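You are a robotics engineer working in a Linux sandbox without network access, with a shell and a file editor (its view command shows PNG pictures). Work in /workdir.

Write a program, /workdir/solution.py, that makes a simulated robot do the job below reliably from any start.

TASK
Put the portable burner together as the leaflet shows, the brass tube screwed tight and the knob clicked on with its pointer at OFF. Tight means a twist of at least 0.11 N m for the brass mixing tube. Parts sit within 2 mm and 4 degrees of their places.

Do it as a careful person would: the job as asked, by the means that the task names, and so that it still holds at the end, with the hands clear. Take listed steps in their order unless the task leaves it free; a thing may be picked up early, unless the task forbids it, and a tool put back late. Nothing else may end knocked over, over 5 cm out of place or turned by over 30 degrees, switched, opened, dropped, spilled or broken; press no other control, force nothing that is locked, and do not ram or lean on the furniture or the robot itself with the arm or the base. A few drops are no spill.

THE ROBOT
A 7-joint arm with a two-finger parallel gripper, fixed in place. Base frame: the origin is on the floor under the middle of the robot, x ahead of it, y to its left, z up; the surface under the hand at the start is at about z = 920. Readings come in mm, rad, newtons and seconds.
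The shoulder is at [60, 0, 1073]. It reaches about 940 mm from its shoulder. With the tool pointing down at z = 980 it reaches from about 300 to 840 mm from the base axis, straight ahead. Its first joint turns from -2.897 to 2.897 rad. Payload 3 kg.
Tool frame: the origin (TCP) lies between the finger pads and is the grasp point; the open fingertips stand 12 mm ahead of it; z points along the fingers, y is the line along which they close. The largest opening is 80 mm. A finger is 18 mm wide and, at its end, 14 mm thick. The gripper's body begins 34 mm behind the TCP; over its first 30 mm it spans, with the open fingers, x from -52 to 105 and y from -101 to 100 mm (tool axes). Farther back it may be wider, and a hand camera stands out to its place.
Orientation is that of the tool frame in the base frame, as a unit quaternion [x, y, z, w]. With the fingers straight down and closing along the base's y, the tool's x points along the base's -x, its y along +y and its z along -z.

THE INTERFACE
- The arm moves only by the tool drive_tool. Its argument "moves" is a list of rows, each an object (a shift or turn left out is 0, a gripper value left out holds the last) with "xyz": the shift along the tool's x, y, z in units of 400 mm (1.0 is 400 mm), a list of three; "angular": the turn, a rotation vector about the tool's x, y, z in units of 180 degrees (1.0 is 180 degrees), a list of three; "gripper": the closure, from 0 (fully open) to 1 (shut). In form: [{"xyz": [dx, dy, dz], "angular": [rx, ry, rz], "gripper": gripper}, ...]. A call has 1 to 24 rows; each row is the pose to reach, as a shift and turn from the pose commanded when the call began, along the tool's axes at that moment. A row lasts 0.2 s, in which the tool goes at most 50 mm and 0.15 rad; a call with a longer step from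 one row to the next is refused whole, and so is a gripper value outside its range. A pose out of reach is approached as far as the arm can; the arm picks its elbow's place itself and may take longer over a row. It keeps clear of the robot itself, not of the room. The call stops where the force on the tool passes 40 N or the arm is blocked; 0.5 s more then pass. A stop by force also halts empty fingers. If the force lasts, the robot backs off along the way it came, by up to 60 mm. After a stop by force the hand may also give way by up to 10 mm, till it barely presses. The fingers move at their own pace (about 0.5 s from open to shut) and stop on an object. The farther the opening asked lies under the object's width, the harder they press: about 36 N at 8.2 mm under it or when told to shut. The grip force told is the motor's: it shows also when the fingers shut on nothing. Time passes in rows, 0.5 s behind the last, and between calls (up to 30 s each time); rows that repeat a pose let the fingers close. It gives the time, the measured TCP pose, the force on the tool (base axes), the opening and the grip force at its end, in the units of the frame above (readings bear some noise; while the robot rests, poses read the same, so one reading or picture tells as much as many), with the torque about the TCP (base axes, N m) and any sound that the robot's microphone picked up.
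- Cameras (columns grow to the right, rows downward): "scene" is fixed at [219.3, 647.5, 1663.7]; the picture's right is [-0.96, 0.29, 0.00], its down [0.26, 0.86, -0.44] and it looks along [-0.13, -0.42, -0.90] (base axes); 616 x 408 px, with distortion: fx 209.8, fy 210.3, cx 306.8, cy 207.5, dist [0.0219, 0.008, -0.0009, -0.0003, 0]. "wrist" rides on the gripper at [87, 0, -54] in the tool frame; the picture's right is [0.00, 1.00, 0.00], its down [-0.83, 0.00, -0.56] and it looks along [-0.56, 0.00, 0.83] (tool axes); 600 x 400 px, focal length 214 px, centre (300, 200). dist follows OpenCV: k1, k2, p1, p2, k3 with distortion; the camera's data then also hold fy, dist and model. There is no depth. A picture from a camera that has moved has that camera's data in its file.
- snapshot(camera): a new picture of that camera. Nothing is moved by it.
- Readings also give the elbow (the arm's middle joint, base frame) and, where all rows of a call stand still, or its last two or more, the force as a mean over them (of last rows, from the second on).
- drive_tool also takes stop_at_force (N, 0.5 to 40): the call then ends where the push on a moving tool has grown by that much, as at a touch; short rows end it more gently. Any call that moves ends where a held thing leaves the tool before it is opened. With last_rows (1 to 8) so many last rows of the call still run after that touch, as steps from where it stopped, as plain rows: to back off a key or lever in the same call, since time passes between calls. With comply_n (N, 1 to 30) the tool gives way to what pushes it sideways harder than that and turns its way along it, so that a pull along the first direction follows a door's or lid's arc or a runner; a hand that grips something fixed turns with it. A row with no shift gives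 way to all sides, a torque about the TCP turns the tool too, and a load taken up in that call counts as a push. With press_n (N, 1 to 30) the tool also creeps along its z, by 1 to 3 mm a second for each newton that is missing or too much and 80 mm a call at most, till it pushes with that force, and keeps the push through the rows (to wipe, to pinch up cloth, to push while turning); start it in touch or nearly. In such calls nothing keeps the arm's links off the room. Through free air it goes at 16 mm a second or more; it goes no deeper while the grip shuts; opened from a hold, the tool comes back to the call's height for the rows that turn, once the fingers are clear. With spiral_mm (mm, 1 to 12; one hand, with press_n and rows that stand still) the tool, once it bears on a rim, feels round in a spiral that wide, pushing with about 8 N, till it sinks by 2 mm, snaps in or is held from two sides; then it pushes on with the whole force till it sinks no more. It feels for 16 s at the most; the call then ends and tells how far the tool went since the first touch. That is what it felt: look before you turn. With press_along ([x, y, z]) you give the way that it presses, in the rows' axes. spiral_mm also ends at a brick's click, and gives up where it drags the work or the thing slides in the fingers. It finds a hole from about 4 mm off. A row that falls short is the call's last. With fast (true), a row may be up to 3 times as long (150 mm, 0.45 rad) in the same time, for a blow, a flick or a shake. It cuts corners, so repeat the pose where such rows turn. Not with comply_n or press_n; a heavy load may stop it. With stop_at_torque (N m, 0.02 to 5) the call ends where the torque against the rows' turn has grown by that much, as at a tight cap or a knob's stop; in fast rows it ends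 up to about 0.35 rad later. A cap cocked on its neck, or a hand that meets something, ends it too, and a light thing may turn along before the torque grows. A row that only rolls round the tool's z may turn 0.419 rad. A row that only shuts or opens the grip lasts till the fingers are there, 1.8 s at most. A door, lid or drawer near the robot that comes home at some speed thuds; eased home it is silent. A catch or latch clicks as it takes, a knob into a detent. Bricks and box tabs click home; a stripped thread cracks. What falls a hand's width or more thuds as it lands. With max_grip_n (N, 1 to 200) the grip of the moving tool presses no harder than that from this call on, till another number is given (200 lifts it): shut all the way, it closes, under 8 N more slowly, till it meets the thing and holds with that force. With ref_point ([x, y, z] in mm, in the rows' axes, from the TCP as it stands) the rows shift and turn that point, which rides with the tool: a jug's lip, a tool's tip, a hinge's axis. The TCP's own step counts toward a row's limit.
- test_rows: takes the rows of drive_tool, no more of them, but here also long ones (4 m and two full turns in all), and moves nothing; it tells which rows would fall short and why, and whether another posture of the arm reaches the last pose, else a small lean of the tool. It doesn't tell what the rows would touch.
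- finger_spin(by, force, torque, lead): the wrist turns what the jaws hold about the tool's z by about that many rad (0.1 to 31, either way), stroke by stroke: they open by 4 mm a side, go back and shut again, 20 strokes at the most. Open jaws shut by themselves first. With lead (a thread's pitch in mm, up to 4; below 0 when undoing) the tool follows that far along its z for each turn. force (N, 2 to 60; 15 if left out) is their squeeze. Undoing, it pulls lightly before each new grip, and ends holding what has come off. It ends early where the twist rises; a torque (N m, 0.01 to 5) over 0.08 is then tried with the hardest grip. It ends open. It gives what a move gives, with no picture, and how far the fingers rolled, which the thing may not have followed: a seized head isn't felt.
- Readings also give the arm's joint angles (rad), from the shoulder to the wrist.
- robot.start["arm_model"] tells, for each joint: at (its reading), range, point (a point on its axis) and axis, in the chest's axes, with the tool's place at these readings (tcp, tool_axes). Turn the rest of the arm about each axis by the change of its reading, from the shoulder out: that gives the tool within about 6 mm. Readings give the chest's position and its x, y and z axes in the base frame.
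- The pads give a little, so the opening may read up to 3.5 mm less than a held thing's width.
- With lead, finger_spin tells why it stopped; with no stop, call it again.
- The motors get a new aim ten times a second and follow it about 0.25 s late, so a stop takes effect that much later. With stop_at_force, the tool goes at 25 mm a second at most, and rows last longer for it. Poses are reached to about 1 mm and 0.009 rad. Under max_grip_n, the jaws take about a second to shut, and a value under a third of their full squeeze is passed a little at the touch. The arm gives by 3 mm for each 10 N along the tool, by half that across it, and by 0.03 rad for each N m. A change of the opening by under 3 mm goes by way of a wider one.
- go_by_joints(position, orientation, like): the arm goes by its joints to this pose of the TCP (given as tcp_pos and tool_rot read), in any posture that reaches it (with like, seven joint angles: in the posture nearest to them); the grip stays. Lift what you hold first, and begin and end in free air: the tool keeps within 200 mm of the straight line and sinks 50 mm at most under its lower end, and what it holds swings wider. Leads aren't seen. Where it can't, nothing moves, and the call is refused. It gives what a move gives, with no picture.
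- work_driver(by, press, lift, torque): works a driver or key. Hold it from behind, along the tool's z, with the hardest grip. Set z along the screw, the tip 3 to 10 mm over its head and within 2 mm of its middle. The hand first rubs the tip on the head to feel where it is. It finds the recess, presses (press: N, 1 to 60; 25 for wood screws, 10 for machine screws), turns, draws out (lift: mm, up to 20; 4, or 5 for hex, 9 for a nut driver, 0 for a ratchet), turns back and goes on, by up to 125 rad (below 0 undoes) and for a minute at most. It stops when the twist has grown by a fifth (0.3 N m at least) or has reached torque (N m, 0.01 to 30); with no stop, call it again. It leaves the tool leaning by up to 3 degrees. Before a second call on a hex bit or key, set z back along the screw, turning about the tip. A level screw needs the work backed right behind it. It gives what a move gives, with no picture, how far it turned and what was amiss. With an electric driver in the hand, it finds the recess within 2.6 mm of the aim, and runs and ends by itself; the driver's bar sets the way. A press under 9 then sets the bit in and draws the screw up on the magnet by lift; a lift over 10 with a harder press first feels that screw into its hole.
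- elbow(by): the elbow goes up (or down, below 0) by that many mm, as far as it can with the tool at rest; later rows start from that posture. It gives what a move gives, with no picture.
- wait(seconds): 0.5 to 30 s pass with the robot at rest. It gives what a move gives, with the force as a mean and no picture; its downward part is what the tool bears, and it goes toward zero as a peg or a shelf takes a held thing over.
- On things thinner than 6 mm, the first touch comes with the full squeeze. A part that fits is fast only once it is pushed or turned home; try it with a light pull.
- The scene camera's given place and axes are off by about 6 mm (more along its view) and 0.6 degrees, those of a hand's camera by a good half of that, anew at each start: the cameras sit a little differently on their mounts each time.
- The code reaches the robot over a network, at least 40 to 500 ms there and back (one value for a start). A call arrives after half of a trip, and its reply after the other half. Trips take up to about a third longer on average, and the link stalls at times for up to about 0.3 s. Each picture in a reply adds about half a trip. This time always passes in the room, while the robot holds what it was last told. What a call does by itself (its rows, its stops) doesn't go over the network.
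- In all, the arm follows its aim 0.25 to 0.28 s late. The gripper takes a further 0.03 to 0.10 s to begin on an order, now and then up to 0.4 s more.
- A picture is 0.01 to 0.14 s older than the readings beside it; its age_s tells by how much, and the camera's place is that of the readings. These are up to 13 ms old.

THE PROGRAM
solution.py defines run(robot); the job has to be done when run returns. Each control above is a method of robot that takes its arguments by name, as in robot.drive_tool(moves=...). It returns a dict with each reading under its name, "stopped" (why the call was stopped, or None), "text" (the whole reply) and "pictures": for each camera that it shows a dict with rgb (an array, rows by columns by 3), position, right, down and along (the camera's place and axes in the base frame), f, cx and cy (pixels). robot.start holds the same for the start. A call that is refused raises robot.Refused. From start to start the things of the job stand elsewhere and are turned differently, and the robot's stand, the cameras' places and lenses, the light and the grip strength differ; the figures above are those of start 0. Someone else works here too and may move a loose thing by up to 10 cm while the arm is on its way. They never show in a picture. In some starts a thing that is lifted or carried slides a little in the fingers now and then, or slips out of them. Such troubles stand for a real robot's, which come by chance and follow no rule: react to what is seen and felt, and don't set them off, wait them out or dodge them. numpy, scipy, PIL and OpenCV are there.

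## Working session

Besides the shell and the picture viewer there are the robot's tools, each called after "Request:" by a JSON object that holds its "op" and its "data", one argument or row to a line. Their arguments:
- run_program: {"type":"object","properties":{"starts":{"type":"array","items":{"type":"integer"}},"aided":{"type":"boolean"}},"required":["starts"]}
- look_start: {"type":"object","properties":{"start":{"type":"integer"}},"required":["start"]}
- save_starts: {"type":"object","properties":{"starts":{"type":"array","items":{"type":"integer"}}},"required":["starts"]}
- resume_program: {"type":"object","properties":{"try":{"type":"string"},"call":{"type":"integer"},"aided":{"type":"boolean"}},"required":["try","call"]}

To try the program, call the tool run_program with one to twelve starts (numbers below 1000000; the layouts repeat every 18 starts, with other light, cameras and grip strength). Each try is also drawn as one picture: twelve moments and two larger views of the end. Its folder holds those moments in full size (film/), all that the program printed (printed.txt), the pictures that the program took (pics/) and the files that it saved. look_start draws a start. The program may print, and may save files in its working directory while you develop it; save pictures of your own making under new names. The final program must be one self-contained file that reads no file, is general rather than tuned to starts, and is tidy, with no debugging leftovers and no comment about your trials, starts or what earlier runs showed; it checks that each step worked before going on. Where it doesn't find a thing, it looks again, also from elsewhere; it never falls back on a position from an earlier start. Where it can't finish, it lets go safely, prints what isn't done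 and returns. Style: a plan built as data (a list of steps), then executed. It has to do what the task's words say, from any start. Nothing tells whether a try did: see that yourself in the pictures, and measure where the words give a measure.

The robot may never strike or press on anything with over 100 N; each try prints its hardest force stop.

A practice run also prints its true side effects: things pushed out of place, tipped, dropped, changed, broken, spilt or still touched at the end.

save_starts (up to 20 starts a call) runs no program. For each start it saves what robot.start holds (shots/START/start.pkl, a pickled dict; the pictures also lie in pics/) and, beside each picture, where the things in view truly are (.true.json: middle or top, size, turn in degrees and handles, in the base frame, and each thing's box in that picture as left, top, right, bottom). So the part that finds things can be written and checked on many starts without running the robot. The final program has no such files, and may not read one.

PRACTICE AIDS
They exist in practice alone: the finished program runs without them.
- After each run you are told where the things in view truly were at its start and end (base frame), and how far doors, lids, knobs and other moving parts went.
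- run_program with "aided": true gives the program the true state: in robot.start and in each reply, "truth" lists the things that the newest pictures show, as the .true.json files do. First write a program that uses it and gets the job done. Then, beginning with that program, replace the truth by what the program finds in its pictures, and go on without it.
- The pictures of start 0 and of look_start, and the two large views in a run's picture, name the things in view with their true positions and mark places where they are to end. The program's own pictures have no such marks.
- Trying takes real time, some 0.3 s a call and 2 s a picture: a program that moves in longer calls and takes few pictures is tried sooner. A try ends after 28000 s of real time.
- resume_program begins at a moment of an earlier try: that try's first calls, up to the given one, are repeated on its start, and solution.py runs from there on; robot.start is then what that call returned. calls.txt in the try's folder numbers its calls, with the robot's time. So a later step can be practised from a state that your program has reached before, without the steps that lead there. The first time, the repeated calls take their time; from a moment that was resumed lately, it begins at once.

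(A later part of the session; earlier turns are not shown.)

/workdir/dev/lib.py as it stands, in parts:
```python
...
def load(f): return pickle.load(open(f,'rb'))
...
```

View /workdir/start0/pics/000_scene.png

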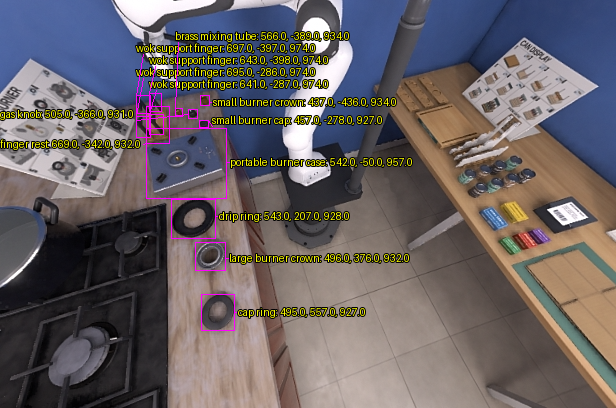

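View /workdir/start0/pics/000_wrist.png

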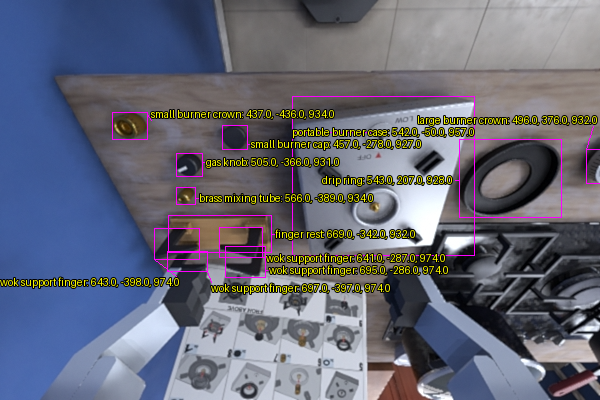

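```bash
cd /workdir; for r in 005 006 007; do echo "## $r"; cut -c1-230 runs/${r}_start1/printed.txt | head -42; done
```

```text
## 005
[ 222.7  498.5 1664. ] [ 0.4722 -0.2713 -0.8387] [-0.4982 -0.8671  0.    ]
0.3 56.3 0.0
0.6 32.1 0.0
0.9 8.0 0.1
1.0 0.2 25.9
[ 378.526  408.971 1387.229]
every row is in reach
clock: 17.9
tcp_pos: [328.3, 437.5, 1348.2]
tool_rot: [0.85, -0.226, -0.46, -0.12]
wrist_force: [0.7, 0.6, -0.2]
moment: [-0.02, 0.02, 0.0]
finger_gap: 80.0
grip_force: 0.2
joint angles: [0.445, -0.007, 0.209, 1.564, 0.958, 1.911, -1.782]
elbow: [123.0, 50.8, 1389.9]
joints allow a turn about the tool's z of: [3.84, -1.745]
chest position: [0.1, 0.1, 1072.9]
chest axes: [[1.0, 0.0, -0.0002], [0.0, 1.0, -0.0001], [0.0002, 0.0001, 1.0]]
every row is in reach
clock: 21.8
tcp_pos: [328.0, 438.3, 1349.3]
tool_rot: [0.76, 0.439, -0.239, -0.415]
wrist_force: [-0.5, 0.1, -0.3]
moment: [0.02, 0.0, 0.0]
finger_gap: 80.0
grip_force: 0.0
joint angles: [0.443, -0.01, 0.211, 1.569, 0.967, 1.906, -3.353]
elbow: [124.8, 50.3, 1389.4]
joints allow a turn about the tool's z of: [5.411, -0.175]
chest position: [-0.1, 0.0, 1072.9]
chest axes: [[1.0, 0.0, -0.0001], [0.0, 1.0, 0.0], [0.0001, 0.0, 1.0]]
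would fall short: row 12 (row 12: joint 2, 7 at its end (1 is at the shoulder); short by 1.0 mm and 0.07 rad; another posture of the arm reaches the last pose)
STOPPED stopped in row 12: the arm was blocked (upper arm on something outside); the commanded pose is now the measured one clock: 27.6
tcp_pos: [328.3, 437.6, 1350.4]
tool_rot: [0.265, 0.839, 0.111, -0.463]
wrist_force: [-0.9, 1.0, -0.2]
moment: [-0.01, -0.04, 0.0]
finger_gap: 80.0
grip_force: 0.0
joint angles: [0.04, 1.7, 2.529, 1.588, -0.867, 1.817, -3.648]
elbow: [382.5, 58.8, 1099.7]
## 006
c0             t=3.1 p=[ 479.6   33.7 1097.7] err=(array([-0.06, -0.3 ,  0.59]), array([-0.03, -0.17, -0.11])) F=[0.0, -0.6, -0.3] M=[0.0, -0.01, 0.02] gap=79.8 g=0.0 q=[-0.229, -0.019, 0.288, 1.984, 0.04, 1.765, 0.056]
  wait         t=4.4 p=[ 479.6   33.7 1097.8] err=(array([-0.06, -0.3 ,  0.69]), array([-0.03, -0.17, -0.11])) F=[-0.6, 0.1, -0.7] M=[-0.03, 0.0, 0.01] gap=79.8 g=0.1 q=[-0.229, -0.019, 0.288, 1.984, 0.04, 1.765, 0.056]
  wait         t=6.2 p=[ 479.6   33.7 1097.8] err=(array([-0.06, -0.3 ,  0.69]), array([-0.03, -0.17, -0.11])) F=[0.7, -0.9, 0.6] M=[0.02, 0.03, 0.0] gap=79.8 g=0.1 q=[-0.229, -0.019, 0.288, 1.984, 0.04, 1.765, 0.056]
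  fix          t=7.6 p=[ 480.1   34.6 1096.8] err=(array([0.39, 0.3 , 0.38]), array([-0.07, -0.35, -0.22])) F=[-0.6, 0.1, 0.1] M=[0.04, 0.02, 0.01] gap=79.8 g=0.0 q=[-0.227, -0.017, 0.288, 1.984, 0.04, 1.763, 0.058]
     left [ 0.44  0.6  -0.31] [-0.03 -0.17 -0.11]
  fix          t=9.0 p=[ 479.6   33.8 1096.6] err=(array([ 0.33,  0.1 , -0.13]), array([ 0.15, -0.05, -0.29])) F=[0.2, 0.5, -0.1] M=[-0.04, -0.01, 0.02] gap=79.8 g=0.0 q=[-0.229, -0.014, 0.286, 1.981, 0.042, 1.77, 0.054]
     left [-0.06 -0.2  -0.51] [ 0.22  0.3  -0.07]
  fix          t=10.4 p=[ 479.5   33.9 1097.8] err=(array([0.18, 0.  , 0.56]), array([ 0.14, -0.22,  0.08])) F=[0.6, 0.1, -0.3] M=[-0.01, 0.04, 0.02] gap=79.8 g=0.0 q=[-0.227, -0.019, 0.288, 1.984, 0.035, 1.765, 0.049]
     left [-0.16 -0.1   0.69] [-0.01 -0.17  0.36]
c1             t=14.8 p=[ 444.6   -7.3 1056.8] err=(array([-0.63, -0.27, -0.31]), array([0.1 , 0.19, 0.24])) F=[-0.2, 0.5, 0.1] M=[-0.03, -0.04, -0.01] gap=79.8 g=0.1 q=[-0.445, -0.335, 0.169, 2.473, 0.593, 1.351, 0.862]
  wait         t=16.1 p=[ 444.6   -7.4 1056.8] err=(array([-0.63, -0.37, -0.31]), array([-0.08,  0.2 ,  0.16])) F=[-0.1, 0.0, -0.1] M=[-0.01, -0.01, -0.03] gap=79.8 g=0.1 q=[-0.445, -0.337, 0.169, 2.473, 0.592, 1.349, 0.864]
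  wait         t=17.9 p=[ 444.6   -7.4 1056.8] err=(array([-0.63, -0.37, -0.31]), array([-0.08,  0.2 ,  0.16])) F=[0.0, -0.5, -0.2] M=[0.0, -0.01, -0.02] gap=79.8 g=0.1 q=[-0.445, -0.337, 0.169, 2.473, 0.592, 1.349, 0.864]
  fix          t=19.2 p=[ 445.3   -7.4 1056.4] err=(array([-0.57, -0.74, -1.02]), array([-0.01,  0.12,  0.14])) F=[0.0, -0.8, 0.0] M=[-0.02, -0.03, -0.02] gap=79.8 g=0.0 q=[-0.445, -0.339, 0.169, 2.477, 0.597, 1.344, 0.862]
     left [ 0.07 -0.37 -0.71] [ 0.07 -0.08 -0.02]
  fix          t=20.6 p=[ 445.9   -6.8 1057.5] err=(array([ 0.1 , -0.52, -0.63]), array([0.07, 0.04, 0.12])) F=[0.1, 0.4, -0.6] M=[0.03, 0.01, 0.0] gap=79.8 g=0.1 q=[-0.443, -0.339, 0.169, 2.475, 0.597, 1.346, 0.866]
     left [0.67 0.23 0.39] [ 0.07 -0.08 -0.02]
  fix          t=22.0 p=[ 445.2   -6.1 1057.5] err=(array([ 0.06,  0.41, -0.24]), array([ 0.14, -0.03,  0.1 ])) F=[0.3, -1.2, 0.4] M=[-0.02, 0.0, 0.0] gap=79.8 g=0.0 q=[-0.443, -0.342, 0.169, 2.477, 0.599, 1.346, 0.866]
     left [-0.03  0.93  0.39] [ 0.07 -0.08 -0.02]
c2             t=25.2 p=[ 437.    37.  1059.2] err=(array([-0.48,  0.06,  0.27]), array([ 0.18, -0.15, -0.02])) F=[-0.6, 0.6, 1.0] M=[0.02, -0.05, -0.02] gap=79.8 g=0.0 q=[-0.422, -0.578, 0.485, 2.604, 0.298, 1.077, 1.248]
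  wait         t=26.5 p=[ 437.1   36.8 1059.2] err=(array([-0.38, -0.14,  0.27]), array([ 0.26, -0.22, -0.02])) F=[0.7, -0.6, 0.4] M=[-0.04, -0.01, -0.01] gap=79.8 g=0.0 q=[-0.422, -0.578, 0.485, 2.604, 0.298, 1.075, 1.246]
  wait         t=28.2 p=[ 437.1   36.9 1059.2] err=(array([-0.38, -0.04,  0.27]), array([ 0.26, -0.22, -0.02])) F=[0.3, -0.4, 0.2] M=[0.01, -0.02, -0.01] gap=79.8 g=0.1 q=[-0.422, -0.578, 0.485, 2.604, 0.298, 1.075, 1.246]
  fix          t=29.6 p=[ 438.8   36.8 1058.3] err=(array([ 0.94, -0.19, -0.37]), array([ 0.01, -0.16, -0.04])) F=[0.2, -0.9, -0.8] M=[-0.02, 0.02, 0.01] gap=79.8 g=0.1 q=[-0.426, -0.569, 0.492, 2.599, 0.29, 1.075, 1.255]
     left [ 1.32 -0.14 -0.63] [-0.25  0.06 -0.02]
  fix          t=31.0 p=[ 436.5   36.7 1059.1] err=(array([-0.04, -0.43, -0.2 ]), array([-0.24, -0.1 , -0.07])) F=[-0.2, -0.1, -0.9] M=[0.01, 0.01, 0.01] gap=79.8 g=0.1 q=[-0.422, -0.579, 0.489, 2.602, 0.291, 1.08, 1.253]
     left [-0.98 -0.24  0.17] [-0.25  0.06 -0.02]
  fix          t=32.4 p=[ 437.7   37.4 1059. ] err=(array([ 0.18,  0.03, -0.14]), array([ 0.24,  0.1 , -0.09])) F=[0.3, -0.5, 0.1] M=[0.03, 0.0, -0.01] gap=79.8 g=0.0 q=[-0.422, -0.569, 0.485, 2.597, 0.297, 1.082, 1.248]
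     left [0.22 0.46 0.07] [ 0.47  0.2  -0.02]
c3             t=36.7 p=[ 472.1   34.  1034.2] err=(array([0.31, 0.  , 0.13]), array([-0.  ,  0.23, -0.  ])) F=[0.1, 0.3, 0.3] M=[0.03, -0.03, 0.02] gap=79.8 g=0.1 q=[-0.202, -0.375, 0.278, 2.55, 0.124, 0.96, -0.016]
  wait         t=38.0 p=[ 471.9   34.  1034.2] err=(array([0.11, 0.  , 0.13]), array([ 0.11,  0.11, -0.  ])) F=[-0.6, -0.9, -0.1] M=[0.02, 0.0, -0.04] gap=79.8 g=0.0 q=[-0.202, -0.375, 0.278, 2.552, 0.124, 0.958, -0.016]
  wait         t=39.8 p=[ 471.9   34.  1034.2] err=(array([0.11, 0.  , 0.13]), array([ 0.11,  0.11, -0.  ])) F=[0.2, 0.0, 0.5] M=[-0.01, -0.03, 0.01] gap=79.8 g=0.1 q=[-0.202, -0.375, 0.278, 2.552, 0.124, 0.958, -0.016]
  fix          t=41.1 p=[ 471.9   34.  1034.2] err=(array([0.22, 0.  , 0.27]), array([ 0.23,  0.23, -0.  ])) F=[-0.6, 0.1, 0.4] M=[-0.02, 0.02, 0.0] gap=79.8 g=0.1 q=[-0.202, -0.375, 0.278, 2.552, 0.124, 0.958, -0.016]
     left [0.11 0.   0.13] [0.11 0.11 0.  ]
  fix          t=42.5 p=[ 471.7   34.2 1033.4] err=(array([ 0.13,  0.2 , -0.4 ]), array([ 0.  , -0.11,  0.  ])) F=[-0.2, 0.2, 1.0] M=[-0.04, -0.03, 0.02] gap=79.8 g=0.2 q=[-0.202, -0.379, 0.279, 2.559, 0.122, 0.946, -0.012]
     left [-0.09  0.2  -0.67] [-0.23 -0.34  0.  ]
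  fix          t=44.0 p=[ 471.9   34.  1034.6] err=(array([0.24, 0.2 , 0.14]), array([ 0.11,  0.  , -0.  ])) F=[-0.1, 0.9, -0.6] M=[0.06, -0.05, 0.01] gap=79.8 g=0.0 q=[-0.202, -0.375, 0.278, 2.552, 0.124, 0.958, -0.016]
     left [0.11 0.   0.53] [0.11 0.11 0.  ]
c4             t=48.6 p=[ 438.1   30.4 1060. ] err=(array([ 0.1 , -0.61,  1.07]), array([-0.  ,  0.  , -0.16])) F=[-0.7, 0.1, -0.2] M=[0.02, -0.02, -0.01] gap=79.8 g=0.1 q=[0.099, -0.51, -0.019, 2.608, -0.01, 1.042, -1.478]
  wait         t=50.0 p=[ 438.    31.2 1059.7] err=(array([0.  , 0.19, 0.77]), array([-0.  , -0.16, -0.16])) F=[-1.1, 0.2, 0.8] M=[0.02, 0.01, -0.01] gap=79.8 g=0.0 q=[0.101, -0.51, -0.017, 2.609, -0.01, 1.042, -1.477]
c5             t=53.1 p=[ 438.7   75.2 1057.3] err=(array([ 0.7 , -0.46,  0.19]), array([-0.05, -0.2 , -0.11])) F=[-0.1, 0.2, 0.0] M=[0.01, 0.01, -0.02] gap=79.8 g=0.1 q=[0.024, -0.365, 0.389, 2.491, -0.438, 1.253, -0.998]
  wait         t=54.4 p=[ 438.5   75.2 1057.4] err=(array([ 0.5 , -0.46,  0.29]), array([ 0.05, -0.26, -0.01])) F=[0.7, 0.0, 0.3] M=[-0.02, 0.0, -0.02] gap=79.8 g=0.1 q=[0.024, -0.365, 0.387, 2.492, -0.436, 1.251, -1.002]
c6             t=58.9 p=[ 444.2   36.7 1034.1] err=(array([-0.22,  0.31,  0.03]), array([-0.11,  0.01, -0.1 ])) F=[-0.8, 0.6, 0.6] M=[0.0, -0.02, 0.04] gap=79.8 g=0.1 q=[0.377, -0.468, -0.276, 2.63, -0.15, 0.97, -2.751]
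  wait         t=60.2 p=[ 444.4   36.7 1034.4] err=(array([-0.02,  0.31,  0.33]), array([-0.11,  0.01, -0.1 ])) F=[0.4, -0.4, -0.4] M=[0.05, -0.01, 0.0] gap=79.8 g=0.0 q=[0.377, -0.469, -0.274, 2.63, -0.15, 0.97, -2.749]
## 007
hover      t=3.5 p=[ 361.2 -134.3 1000.2] e=[0.2 0.7 0.2] F=[1.0, 0.5, 0.7] M=[0.04, 0.0, -0.03] gap=40.1 g=0.1 q3=-0.293 
[ 361.51 -135.06  920.  ] yaw=0.0 zax=[0. 0.] 0.5641025641025641 78
down       t=7.2 p=[ 361.5 -135.   944.1] e=[-0.01  0.06  0.1 ] F=[-0.2, 0.6, -0.3] M=[0.03, 0.0, 0.0] gap=40.1 g=0.1 q3=-0.328 
shut       t=8.3 p=[ 361.5 -135.   944. ] e=[-0.01  0.06  0.  ] F=[-0.2, -0.4, -0.9] M=[0.03, -0.04, 0.02] gap=21.4 g=33.7 q3=-0.33 mean force: [-0.01, 0.08, -0.13]
up         t=10.7 p=[ 362.  -135.2 1053.8] e=[ 0.49 -0.14 -0.2 ] F=[-0.1, -0.7, -0.5] M=[0.0, 0.02, -0.02] gap=21.4 g=34.1 q3=-0.257 
[-1.06 -0.08 24.34] yaw=90.2 zax=[-0.94 -0.26] 0.9318181818181818 44
over       t=13.9 p=[ 458.4   33.4 1037.8] e=[0.84 0.   0.3 ] F=[0.6, -0.7, 0.2] M=[0.0, 0.0, 0.01] gap=21.4 g=34.3 q3=-0.002 
[-0.87 -0.   24.01] yaw=90.2 zax=[-1.59 -0.06] 0.6976744186046512 43
[457.28  33.19 978.5 ] yaw=-91.6 zax=[0. 0.] 0.9883268482490273 257
near       t=16.3 p=[ 457.9   32.3 1019.8] e=[ 0.34 -1.1   0.3 ] F=[0.3, 0.1, -1.3] M=[0.0, -0.02, 0.02] gap=21.4 g=34.0 q3=-0.003 
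touch      t=18.6 p=[ 457.5   33.9 1010.3] e=[0. 0. 0.] F=[0.2, -0.1, 0.2] M=[0.0, 0.03, -0.02] gap=21.4 g=34.6 q3=-0.002 stopped in row 8: the force on the tool changed by as much as was asked; the commanded pose now lies on the 
   truth brass mixing tube [457.0, 34.0, 1000.0] 94.0 0 [986.0, 1014.0]
spiral     t=23.9 p=[ 457.5   33.9 1010.3] e=[0. 0. 0.] F=[-0.2, -0.4, 0.4] M=[-0.01, -0.07, -0.03] gap=21.4 g=33.6 q3=-0.003 mean force: [-0.58, 0.59, 4.08] | the tool went since the first touch: [0.0, 0.0, 0.0] | stopped in row 
   truth brass mixing tube [457.0, 34.0, 1000.0] 93.0 0 [986.0, 1014.0]
spin       t=92.9 p=[ 457.9   32.8 1005.9] e=[0. 0. 0.] F=[-0.7, 0.3, -0.1] M=[0.04, -0.02, -0.01] gap=34.0 g=0.1 q3=0.49 mean force: [-0.01, 0.02, 0.07] | fingers rolled: 18.85 | strokes: 8 | stopped: the twist at the wrist rose 
   truth brass mixing tube [457.0, 34.0, 996.0] 96.0 0 [982.0, 1010.0]
spin       t=104.7 p=[ 457.8   32.8 1005.9] e=[0. 0. 0.] F=[-0.5, 0.4, -0.3] M=[0.03, 0.05, 0.0] gap=32.9 g=0.0 q3=0.489 mean force: [0.28, -0.16, -0.09] | fingers rolled: 0.017 | strokes: 2 | stopped: the twist at the wrist rose 
   truth brass mixing tube [457.0, 34.0, 996.0] 95.0 0 [982.0, 1010.0]
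spin       t=115.9 p=[ 457.9   32.7 1006. ] e=[0. 0. 0.] F=[0.3, 0.2, -0.3] M=[-0.02, 0.01, -0.02] gap=32.9 g=0.2 q3=0.487 mean force: [0.11, 0.04, 0.1] | fingers rolled: 0.017 | strokes: 2 | stopped: the twist at the wrist rose t
   truth brass mixing tube [457.0, 33.0, 996.0] 93.0 0 [982.0, 1010.0]
```

```bash
cd /workdir; for r in 012; do echo "## $r"; cut -c1-230 runs/${r}_start1/printed.txt | head -60; done; ls runs/012_start1; cat runs/013_start18/printed.txt | cut -c1-200; python3 - <<'E'
import pickle
d=pickle.load(open('/workdir/shots/0/start.pkl','rb'))
print(d.keys()); print(d['pictures'].keys(), d['pictures']['wrist'].keys()); print(d['text'][:600])
E
```

```text
## 012
[ 451.14 -229.89  920.  ] yaw=27.2 zax=[0. 0.] 0.9313725490196079 102
   settle [-0.16  0.31 -0.3 ] [-0.11 -0.   -0.11]
shut       t=245.3 p=[ 451.4 -230.3  942.1] e=[ 0.17 -0.25  0.02] F=[1.1, -0.1, 2.3] M=[0.02, -0.03, 0.01] gap=35.0 g=33.3 q3=-0.429 mean force: [0.1, -0.13, 1.5]
H0 [ 0.43  0.79 22.02] yaw=-27.0 zax=[-0.06 -0.18]
H1 [-0.29  0.   21.96] yaw=-26.6 zax=[ 0.19 -0.07] 0.8305084745762712 59
case [457.5   33.42 978.5 ] yaw=-91.7 zax=[0. 0.] 0.9857142857142858 70
   settle [-0.52 -0.44 -1.25] [ 0.11 -0.12  0.15]
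   settle [-0.12  0.16  0.35] [-0.    0.38  0.04]
   settle [ 0.18  0.36 -0.75] [ 0.19 -0.26  0.15]
near       t=257.4 p=[ 337.2   36.8 1019.7] e=[ 0.06 -0.25 -0.53] F=[-0.8, -0.9, -0.4] M=[0.0, -0.04, 0.01] gap=35.0 g=34.3 q3=0.124 
touch      t=259.4 p=[ 338.5   37.4 1014.1] e=[0. 0. 0.] F=[-0.1, 0.6, -0.5] M=[0.01, 0.0, 0.0] gap=35.0 g=33.7 q3=0.127 stopped in row 6: the force on the tool changed by as much as was asked; the commanded pose now lies on the r
foot [ 1.16  0.27 13.63] yaw=0.5 zax=[ 0.08 -0.31]
   truth gas knob [338.0, 37.0, 1003.0] -90.0 0 [992.0, 1014.0]
press5     t=262.2 p=[ 338.6   36.9 1008.6] e=[0. 0. 0.] F=[4.3, 2.1, 0.6] M=[0.04, -0.08, 0.02] gap=35.0 g=33.9 q3=0.127 mean force: [2.9, 0.15, 1.43]
foot [1.61 0.04 8.25] yaw=0.5 zax=[-0.17 -0.35]
   truth gas knob [339.0, 37.0, 998.0] -90.0 0 [986.0, 1009.0]
press10    t=265.0 p=[ 339.1   36.9 1002.2] e=[0. 0. 0.] F=[5.3, -0.8, 8.0] M=[-0.13, 0.05, 0.03] gap=35.0 g=33.9 q3=0.133 mean force: [3.89, -0.76, 7.08] | heard: snap
foot [ 2.13 -0.05  1.83] yaw=0.5 zax=[-0.2  -0.13]
   truth gas knob [339.0, 37.0, 991.0] -90.0 0 [980.0, 1002.0]
press15    t=267.8 p=[ 339.1   36.9 1002.2] e=[0. 0. 0.] F=[3.2, -2.0, 13.3] M=[-0.06, 0.02, 0.02] gap=35.0 g=34.4 q3=0.133 mean force: [2.6, -0.56, 14.29]
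foot [ 2.09 -0.02  1.78] yaw=0.5 zax=[-0.25 -0.16]
   truth gas knob [339.0, 37.0, 991.0] -90.0 0 [980.0, 1002.0]
press22    t=270.6 p=[ 339.1   36.9 1002.1] e=[0. 0. 0.] F=[-0.6, -1.2, 22.6] M=[-0.05, 0.08, -0.02] gap=35.0 g=33.8 q3=0.131 mean force: [-1.53, 0.25, 21.43]
foot [ 2.37 -0.1   1.7 ] yaw=0.5 zax=[-0.38 -0.25]
   truth gas knob [339.0, 37.0, 991.0] -90.0 0 [980.0, 1002.0]
ease       t=274.0 p=[ 339.1   36.9 1002.1] e=[0. 0. 0.] F=[2.5, 1.7, 7.2] M=[-0.03, -0.09, 0.02] gap=35.0 g=33.5 q3=0.129 
pull       t=275.6 p=[ 339.1   36.9 1002.1] e=[0. 0. 0.] F=[5.4, -2.0, -1.9] M=[0.05, 0.0, 0.03] gap=35.0 g=33.8 q3=0.129 stopped in row 4: the force on the tool changed by as much as was asked; the commanded pose now lies on the 
   truth gas knob [339.0, 37.0, 991.0] -90.0 0 [980.0, 1002.0]
open       t=277.6 p=[ 339.1   36.9 1002.1] e=[ 0. -0.  0.] F=[-1.2, 0.1, -0.3] M=[-0.01, -0.01, 0.0] gap=45.9 g=0.0 q3=0.129 mean force: [0.17, 0.11, 0.05]
off        t=280.0 p=[ 338.2   36.4 1047.1] e=[-0.68 -0.38  0.  ] F=[-0.2, 0.5, 0.8] M=[0.02, 0.01, -0.04] gap=45.9 g=0.1 q3=0.119 
   truth gas knob [339.0, 37.0, 991.0] -90.0 0 [980.0, 1002.0]
   truth portable burner case [438.0, 34.0, 957.0] -92.0 0 [920.0, 994.0]
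set [0.32 1.33 3.77] yaw=-1.7 zax=[-0.02 -0.33] 0.803921568627451 102
calls.txt
film
film.png
pics
printed.txt
snap_001_stem0.pkl
snap_002_stem1.pkl
snap_003_stem2.pkl
snap_004_hover.pkl
snap_005_shut.pkl
snap_006_held.pkl
snap_007_over.pkl
snap_008_touch.pkl
snap_009_press.pkl
snap_010_press.pkl
snap_011_press.pkl
snap_012_press.pkl
snap_013_pull.pkl
snap_014_set.pkl
solution.py
left [0.148, -0.295, 0.532, 1.932, 0.148, 1.468, 0.524] None 1.9
mid [-0.077, -0.51, -0.058, 2.173, -0.03, 1.478, -0.244] None 2.1
right [-0.206, -0.145, -0.377, 1.812, -0.054, 1.466, -0.693] None 1.8
side [-0.108, 0.04, -0.202, 1.688, 0.012, 1.414, 0.611] None 1.3
c0 [-0.005, -0.15, -0.084, 2.194, -0.016, 1.094, 0.759] None 1.5
c1 [0.106, -0.145, -0.192, 2.182, -0.03, 1.103, -1.152] None 0.5
c2 [0.222, -0.152, -0.302, 2.183, -0.052, 1.103, -3.061] None 0.7
dict_keys(['stopped', 'text', 'clock', 'tcp_pos', 'tool_rot', 'wrist_force', 'moment', 'finger_gap', 'grip_force', 'joint angles', 'elbow', 'chest position', 'chest axes', 'pictures', 'arm_model'])
dict_keys(['scene', 'wrist']) dict_keys(['position', 'right', 'down', 'along', 'f', 'cx', 'cy', 'age_s', 'rgb'])
clock: 0.0
tcp_pos: [432.2, -173.2, 1225.2]
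tool_rot: [0.0, 1.0, 0.0, 0.0]
wrist_force: [0.3, -0.4, 0.4]
moment: [0.0, 0.0, 0.01]
finger_gap: 79.8
grip_force: 0.1
joint angles: [-0.37, -0.466, -0.051, 2.147, -0.023, 1.461, -0.414]
elbow: [-3.1, 20.7, 1387.7]
chest position: [0.1, -0.2, 1073.2]
chest axes: [[1.0, -0.0002, 0.0], [0.0002, 1.0, 0.0], [0.0, 0.0, 1.0]]
```

```bash
cd /workdir; ls runs/012_start1/pics | wc -l; ls runs/012_start1/pics | head -5; wc -l runs/012_start1/calls.txt; tail -5 runs/012_start1/calls.txt | cut -c1-200; grep -h "stopped in row" -r runs/00[789]_start1/printed.txt runs/01[012]_start1/printed.txt | sed 's/.*q3=[-0-9.]* //' | sort | uniq -c | sort -rn | head; for r in 008 009 010; do echo "## $r"; grep -E "^(touch|bottom|set|foot|spiral|H[012]|shut|   truth)" runs/${r}_start1/printed.txt | cut -c1-150 | head -48; done
```

```text
28
115_wrist.json
115_wrist.png
119_wrist.json
119_wrist.png
122_wrist.json
129 runs/012_start1/calls.txt
125 275.6 s drive_tool
126 275.9 s snapshot
127 277.6 s drive_tool
128 280.0 s drive_tool
129 280.3 s snapshot
      3 stopped in row 12: the force on the tool changed by as much as was asked; the commanded pose now lies on the row's line, as far along as the tool got
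      2 stopped in row 6: the force on the tool changed by as much as was asked; the commanded pose now lies on the row's line, as far along as the tool got
      2 stopped in row 11: the force on the tool changed by as much as was asked; the commanded pose now lies on the row's line, as far along as the tool got
      1 stopped in row 9: the force on the tool changed by as much as was asked; the commanded pose now lies on the row's line, as far along as the tool got
      1 stopped in row 8: the force on the tool changed by as much as was asked; the commanded pose now lies on the row's line, as far along as the tool got
      1 stopped in row 5: the force on the tool changed by as much as was asked; the commanded pose now lies on the row's line, as far along as the tool got
      1 stopped in row 4: the force on the tool changed by as much as was asked; the commanded pose now lies on the row's line, as far along as the tool got
      1 stopped in row 10: the force on the tool changed by as much as was asked; the commanded pose now lies on the row's line, as far along as the tool got
      1 mean force: [-0.58, 0.59, 4.08] | the tool went since the first touch: [0.0, 0.0, 0.0] | stopped in row 3: it sank and bears again, or is held from two sides; the commanded pose is now the measured one
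      1 mean force: [-0.58, -0.06, 2.31] | the tool went since the first touch: [-1.1, -0.4, -12.6] | stopped in row 3: it sank and bears again, or is held from two sides; the commanded pose is now the measured one
## 008
shut       t=107.3 p=[346.2 263.7 938.1] e=[0.79 0.07 0.3 ] F=[0.5, -0.2, 1.1] M=[0.08, -0.01, -0.03] gap=1.9 g=33.9 q3=0.482 mean force: [0.25, -0.18
H0 [ -0.89 -73.47  18.24] yaw=89.7 zax=[-0.06  0.1 ]
H1 [ -1.67 -73.5   18.11] yaw=89.7 zax=[-0.23  0.65] 0.7284768211920529 151
H2 [ -1.84 -73.5   18.38] yaw=89.7 zax=[-0.31  0.78] 0.7518796992481203 133
touch      t=119.9 p=[383.8  31.5 995.8] e=[0. 0. 0.] F=[-1.1, 0.1, 1.4] M=[-0.11, 0.0, -0.01] gap=1.9 g=33.8 q3=0.01 stopped in row 11: the force on 
bottom [-0.17 -0.57 -0.9 ]
   truth drip ring [457.0, 33.0, 986.0] -79.0 0 [978.0, 994.0]
   truth drip ring [457.0, 33.0, 986.0] -79.0 0 [978.0, 994.0]
   truth portable burner case [438.0, 34.0, 957.0] -92.0 0 [920.0, 994.0]
set [457.58  32.27 978.7 ] yaw=-91.6 zax=[0.27 0.16] 0.7960526315789473 152
shut       t=135.7 p=[389.4 440.4 946.7] e=[-1.23 -0.05  0.7 ] F=[-0.4, -0.6, 0.3] M=[-0.01, 0.01, -0.05] gap=20.4 g=34.3 q3=0.565 mean force: [0.11, 
H0 [ -0.01 -38.32  26.64] yaw=90.0 zax=[ 0.27 -0.1 ]
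H1 [  0.05 -37.69  26.38] yaw=90.0 zax=[ 0.25 -0.35] 0.6918032786885245 305
H2 [ -0.05 -37.73  26.42] yaw=90.0 zax=[ 0.14 -0.35] 0.7368421052631579 304
touch      t=149.7 p=[ 419.8   33.8 1008.8] e=[0. 0. 0.] F=[1.0, -0.3, 0.3] M=[0.04, -0.03, -0.03] gap=20.4 g=34.0 q3=0.021 stopped in row 12: the for
bottom [0.35 0.23 3.83]
   truth large burner crown [458.0, 34.0, 994.0] 70.0 0 [982.0, 1006.0]
   truth large burner crown [457.0, 34.0, 994.0] 70.0 0 [982.0, 1006.0]
   truth portable burner case [438.0, 34.0, 957.0] -92.0 0 [920.0, 994.0]
set [457.23  33.1  982.42] yaw=-91.6 zax=[-0.08 -0.06] 0.9054441260744985 349
shut       t=166.5 p=[392.2 573.9 937.6] e=[-1.48 -0.28 -1.4 ] F=[-1.2, 0.3, 0.9] M=[0.01, -0.06, -0.01] gap=21.2 g=34.0 q3=0.562 mean force: [0.02, -
H0 [ -0.86 -39.29  17.61] yaw=89.9 zax=[ 0.01 -0.15]
H1 [  0.1  -38.39  17.33] yaw=89.9 zax=[-0.48 -0.45] 0.7083333333333334 144
H2 [  0.05 -38.39  17.45] yaw=89.9 zax=[-0.51 -0.39] 0.7058823529411765 85
touch      t=180.8 p=[ 419.1   33.  1018.5] e=[0. 0. 0.] F=[-0.4, 0.1, -1.9] M=[0.01, 0.11, 0.03] gap=21.2 g=34.0 q3=0.044 stopped in row 11: the forc
bottom [-0.17 -0.93 22.09]
   truth cap ring [457.0, 32.0, 1008.0] 5.0 0 [1000.0, 1015.0]
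   truth cap ring [457.0, 32.0, 1007.0] 5.0 0 [1000.0, 1014.0]
   truth portable burner case [438.0, 34.0, 957.0] -92.0 0 [920.0, 994.0]
set [ 457.46   32.84 1001.17] yaw=-91.6 zax=[-0.02 -0.07] 0.08695652173913043 23
## 009
shut       t=174.0 p=[ 443.5 -142.9  953.1] e=[-3.36  0.84  1.1 ] F=[0.7, 0.1, 1.1] M=[0.03, 0.0, -0.03] gap=33.6 g=33.7 q3=-0.093 mean force: [0.09, 
H0 [-3.28 -0.81 32.73] yaw=-0.1 zax=[-0.05 -0.12]
H1 [-4.45 -0.34 33.54] yaw=-0.1 zax=[ 0.22 -0.2 ] 0.8148148148148148 54
H2 [-4.42 -0.26 33.45] yaw=-0.1 zax=[-0.21 -0.19] 0.7777777777777778 45
touch      t=185.2 p=[ 450.8   33.9 1038.8] e=[0. 0. 0.] F=[0.7, 0.0, -1.7] M=[-0.01, 0.04, 0.0] gap=33.6 g=33.6 q3=0.173 stopped in row 9: the force 
bottom [-1.73  0.1  27.16]
   truth small burner crown [455.0, 34.0, 1020.0] 121.0 6 [1004.0, 1037.0]
   truth small burner crown [457.0, 34.0, 1012.0] 122.0 0 [998.0, 1026.0]
   truth portable burner case [438.0, 34.0, 957.0] -92.0 0 [920.0, 994.0]
set [460.07  33.04 994.98] yaw=-91.6 zax=[ 0.08 -0.01] 0.6764705882352942 68
shut       t=200.6 p=[ 351.1 -272.1  939.1] e=[0.18 0.13 0.1 ] F=[-0.4, -0.1, -0.8] M=[-0.01, -0.02, 0.0] gap=36.7 g=33.5 q3=-0.426 mean force: [0.23,
H0 [-0.1   0.06 19.29] yaw=0.0 zax=[-0.34 -0.  ]
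H1 [ 0.08  0.11 19.18] yaw=0.0 zax=[-0.99  0.19] 0.8717948717948718 39
H2 [ 0.32  0.01 18.96] yaw=0.0 zax=[-1.22  0.16] 1.0 26
touch      t=213.6 p=[ 457.7   33.5 1039.5] e=[0. 0. 0.] F=[-0.8, -0.9, -0.6] M=[-0.01, -0.01, 0.01] gap=36.7 g=34.1 q3=0.136 stopped in row 10: the f
bottom [ 0.4   0.17 41.98]
   truth small burner cap [458.0, 34.0, 1028.0] -118.0 0 [1020.0, 1035.0]
   truth small burner cap [458.0, 34.0, 1028.0] -118.0 0 [1020.0, 1035.0]
   truth portable burner case [438.0, 34.0, 957.0] -92.0 0 [920.0, 994.0]
set [ 457.94   33.48 1019.81] yaw=-91.7 zax=[0.04 0.01] 1.0 16
## 010
shut       t=233.5 p=[ 511.3 -153.8 1001.7] e=[-0.06 -0.03 -0.06] F=[0.2, 0.2, 1.0] M=[-0.03, 0.0, 0.0] gap=7.9 g=34.5 q3=0.108 mean force: [0.02, -0.
H0 [ 2.47  0.02 69.53] yaw=179.9 zax=[-0.1  0.1]
H1 [ 1.98  0.03 69.51] yaw=-180.0 zax=[-0.11  0.05] 1.0 96
H2 [ 2.36 -0.25 69.49] yaw=179.8 zax=[0.   0.01] 0.639344262295082 61
touch      t=252.0 p=[ 385.8  -34.6 1047.8] e=[0. 0. 0.] F=[-0.4, -0.8, -0.3] M=[-0.01, 0.01, 0.01] gap=7.9 g=33.7 q3=-0.138 stopped in row 12: the fo
foot [-0.3   0.26 -0.4 ] yaw=0.2 zax=[0.05 0.12]
   truth wok support finger [400.0, -21.0, 1020.0] -137.0 0 [978.0, 1062.0]
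   truth wok support finger [400.0, -21.0, 1020.0] -137.0 0 [978.0, 1062.0]
   truth portable burner case [438.0, 34.0, 957.0] -92.0 0 [920.0, 994.0]
set [-0.01  0.07  0.04] yaw=-0.1 zax=[-0.03  0.38] 0.1388888888888889 36
shut       t=271.9 p=[ 565.3 -153.4 1001.7] e=[ 0.05  0.25 -0.02] F=[-0.2, 0.8, 0.9] M=[-0.02, -0.01, -0.03] gap=8.3 g=33.3 q3=-0.464 mean force: [0.1
H0 [-2.06  0.28 69.4 ] yaw=-0.2 zax=[-0.03 -0.05]
H1 [-2.24  0.16 69.5 ] yaw=-0.0 zax=[-0.06  0.14] 0.8541666666666666 48
H2 [-2.16  0.18 69.45] yaw=-0.1 zax=[-0.02  0.13] 0.6829268292682927 41
touch      t=290.0 p=[ 530.1  102.  1047.6] e=[0. 0. 0.] F=[1.0, -0.8, 0.1] M=[-0.03, 0.0, -0.01] gap=8.3 g=33.8 q3=-0.056 stopped in row 12: the forc
foot [-0.53 -0.18 -0.42] yaw=0.1 zax=[-0.02 -0.09]
   truth wok support finger [516.0, 88.0, 1020.0] 43.0 0 [978.0, 1062.0]
   truth wok support finger [516.0, 88.0, 1020.0] 43.0 0 [978.0, 1062.0]
   truth portable burner case [438.0, 34.0, 957.0] -92.0 0 [920.0, 994.0]
set [ 0.43 -0.03  0.26] yaw=0.0 zax=[ 1.75 -0.17] 0.6956521739130435 46
shut       t=308.6 p=[ 511.5 -304.3 1002.7] e=[-0.26  0.08  0.51] F=[0.5, -0.7, 0.6] M=[0.05, -0.02, 0.01] gap=7.9 g=34.7 q3=-0.618 mean force: [-0.24
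H0 [ 2.29  0.18 70.78] yaw=-180.0 zax=[0.49 0.16]
H1 [ 1.47 -0.01 70.61] yaw=180.0 zax=[0.36 0.07] 0.7021276595744681 94
H2 [ 2.22  0.12 70.73] yaw=-180.0 zax=[0.4  0.16] 0.4067796610169492 59
touch      t=327.2 p=[ 388.   106.8 1060.7] e=[0. 0. 0.] F=[0.5, -0.7, -0.9] M=[0.0, -0.04, 0.01] gap=7.9 g=33.3 q3=0.368 stopped in row 6: the force 
foot [ 0.74  0.12 11.31] yaw=0.3 zax=[-0.02 -0.05]
   truth wok support finger [402.0, 92.0, 1032.0] 134.0 1 [990.0, 1075.0]
spiral     t=346.2 p=[ 389.8  105.3 1048.7] e=[0. 0. 0.] F=[-6.3, 6.3, 2.6] M=[0.23, 0.34, 0.04] gap=7.7 g=34.4 q3=0.358 mean force: [-0.12, -0.18, 3.
foot [-0.71 -0.64 -0.54] yaw=-0.2 zax=[-1.01  0.61]
   truth wok support finger [403.0, 91.0, 1020.0] 133.0 1 [977.0, 1062.0]
   truth wok support finger [403.0, 92.0, 1020.0] 133.0 0 [978.0, 1062.0]
   truth portable burner case [438.0, 34.0, 957.0] -92.0 0 [920.0, 994.0]
set [ 0.02 -0.04 -0.06] yaw=-0.6 zax=[-0.04 -0.4 ] 0.6 35
shut       t=369.9 p=[ 566.  -304.9 1002.4] e=[ 0.19 -0.05  0.23] F=[0.1, -0.8, 0.0] M=[0.0, -0.09, 0.0] gap=7.7 g=34.0 q3=-0.485 mean force: [0.32, 0
H0 [ 1.65  0.19 70.25] yaw=179.9 zax=[ 0.11 -0.31]
H1 [ 1.31 -0.06 70.29] yaw=179.9 zax=[ 0.38 -0.05] 0.53125 96
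H2 [ 1.51 -0.03 70.18] yaw=-179.8 zax=[ 0.16 -0.11] 0.45454545454545453 66
touch      t=387.7 p=[ 527.4  -37.4 1061.2] e=[0. 0. 0.] F=[0.0, -0.4, 0.0] M=[-0.04, -0.01, 0.01] gap=7.7 g=33.6 q3=-0.236 stopped in row 5: the forc
foot [-0.6   1.64 12.66] yaw=0.1 zax=[ 0.1  -0.13]
   truth wok support finger [513.0, -23.0, 1033.0] -47.0 0 [991.0, 1075.0]
spiral     t=392.4 p=[ 526.3  -37.9 1048.5] e=[0. 0. 0.] F=[0.2, -0.5, -1.8] M=[-0.02, -0.01, 0.01] gap=7.7 g=33.8 q3=-0.234 mean force: [-0.58, -0.06
foot [-0.97  0.02 -0.31] yaw=0.1 zax=[-0.02  0.48]
   truth wok support finger [512.0, -23.0, 1020.0] -47.0 1 [978.0, 1062.0]
   truth wok support finger [512.0, -24.0, 1020.0] -47.0 0 [978.0, 1062.0]
   truth portable burner case [438.0, 34.0, 957.0] -92.0 0 [920.0, 994.0]
set [-0.    0.01  0.01] yaw=-0.2 zax=[-0.01  0.03] 0.1388888888888889 36
```

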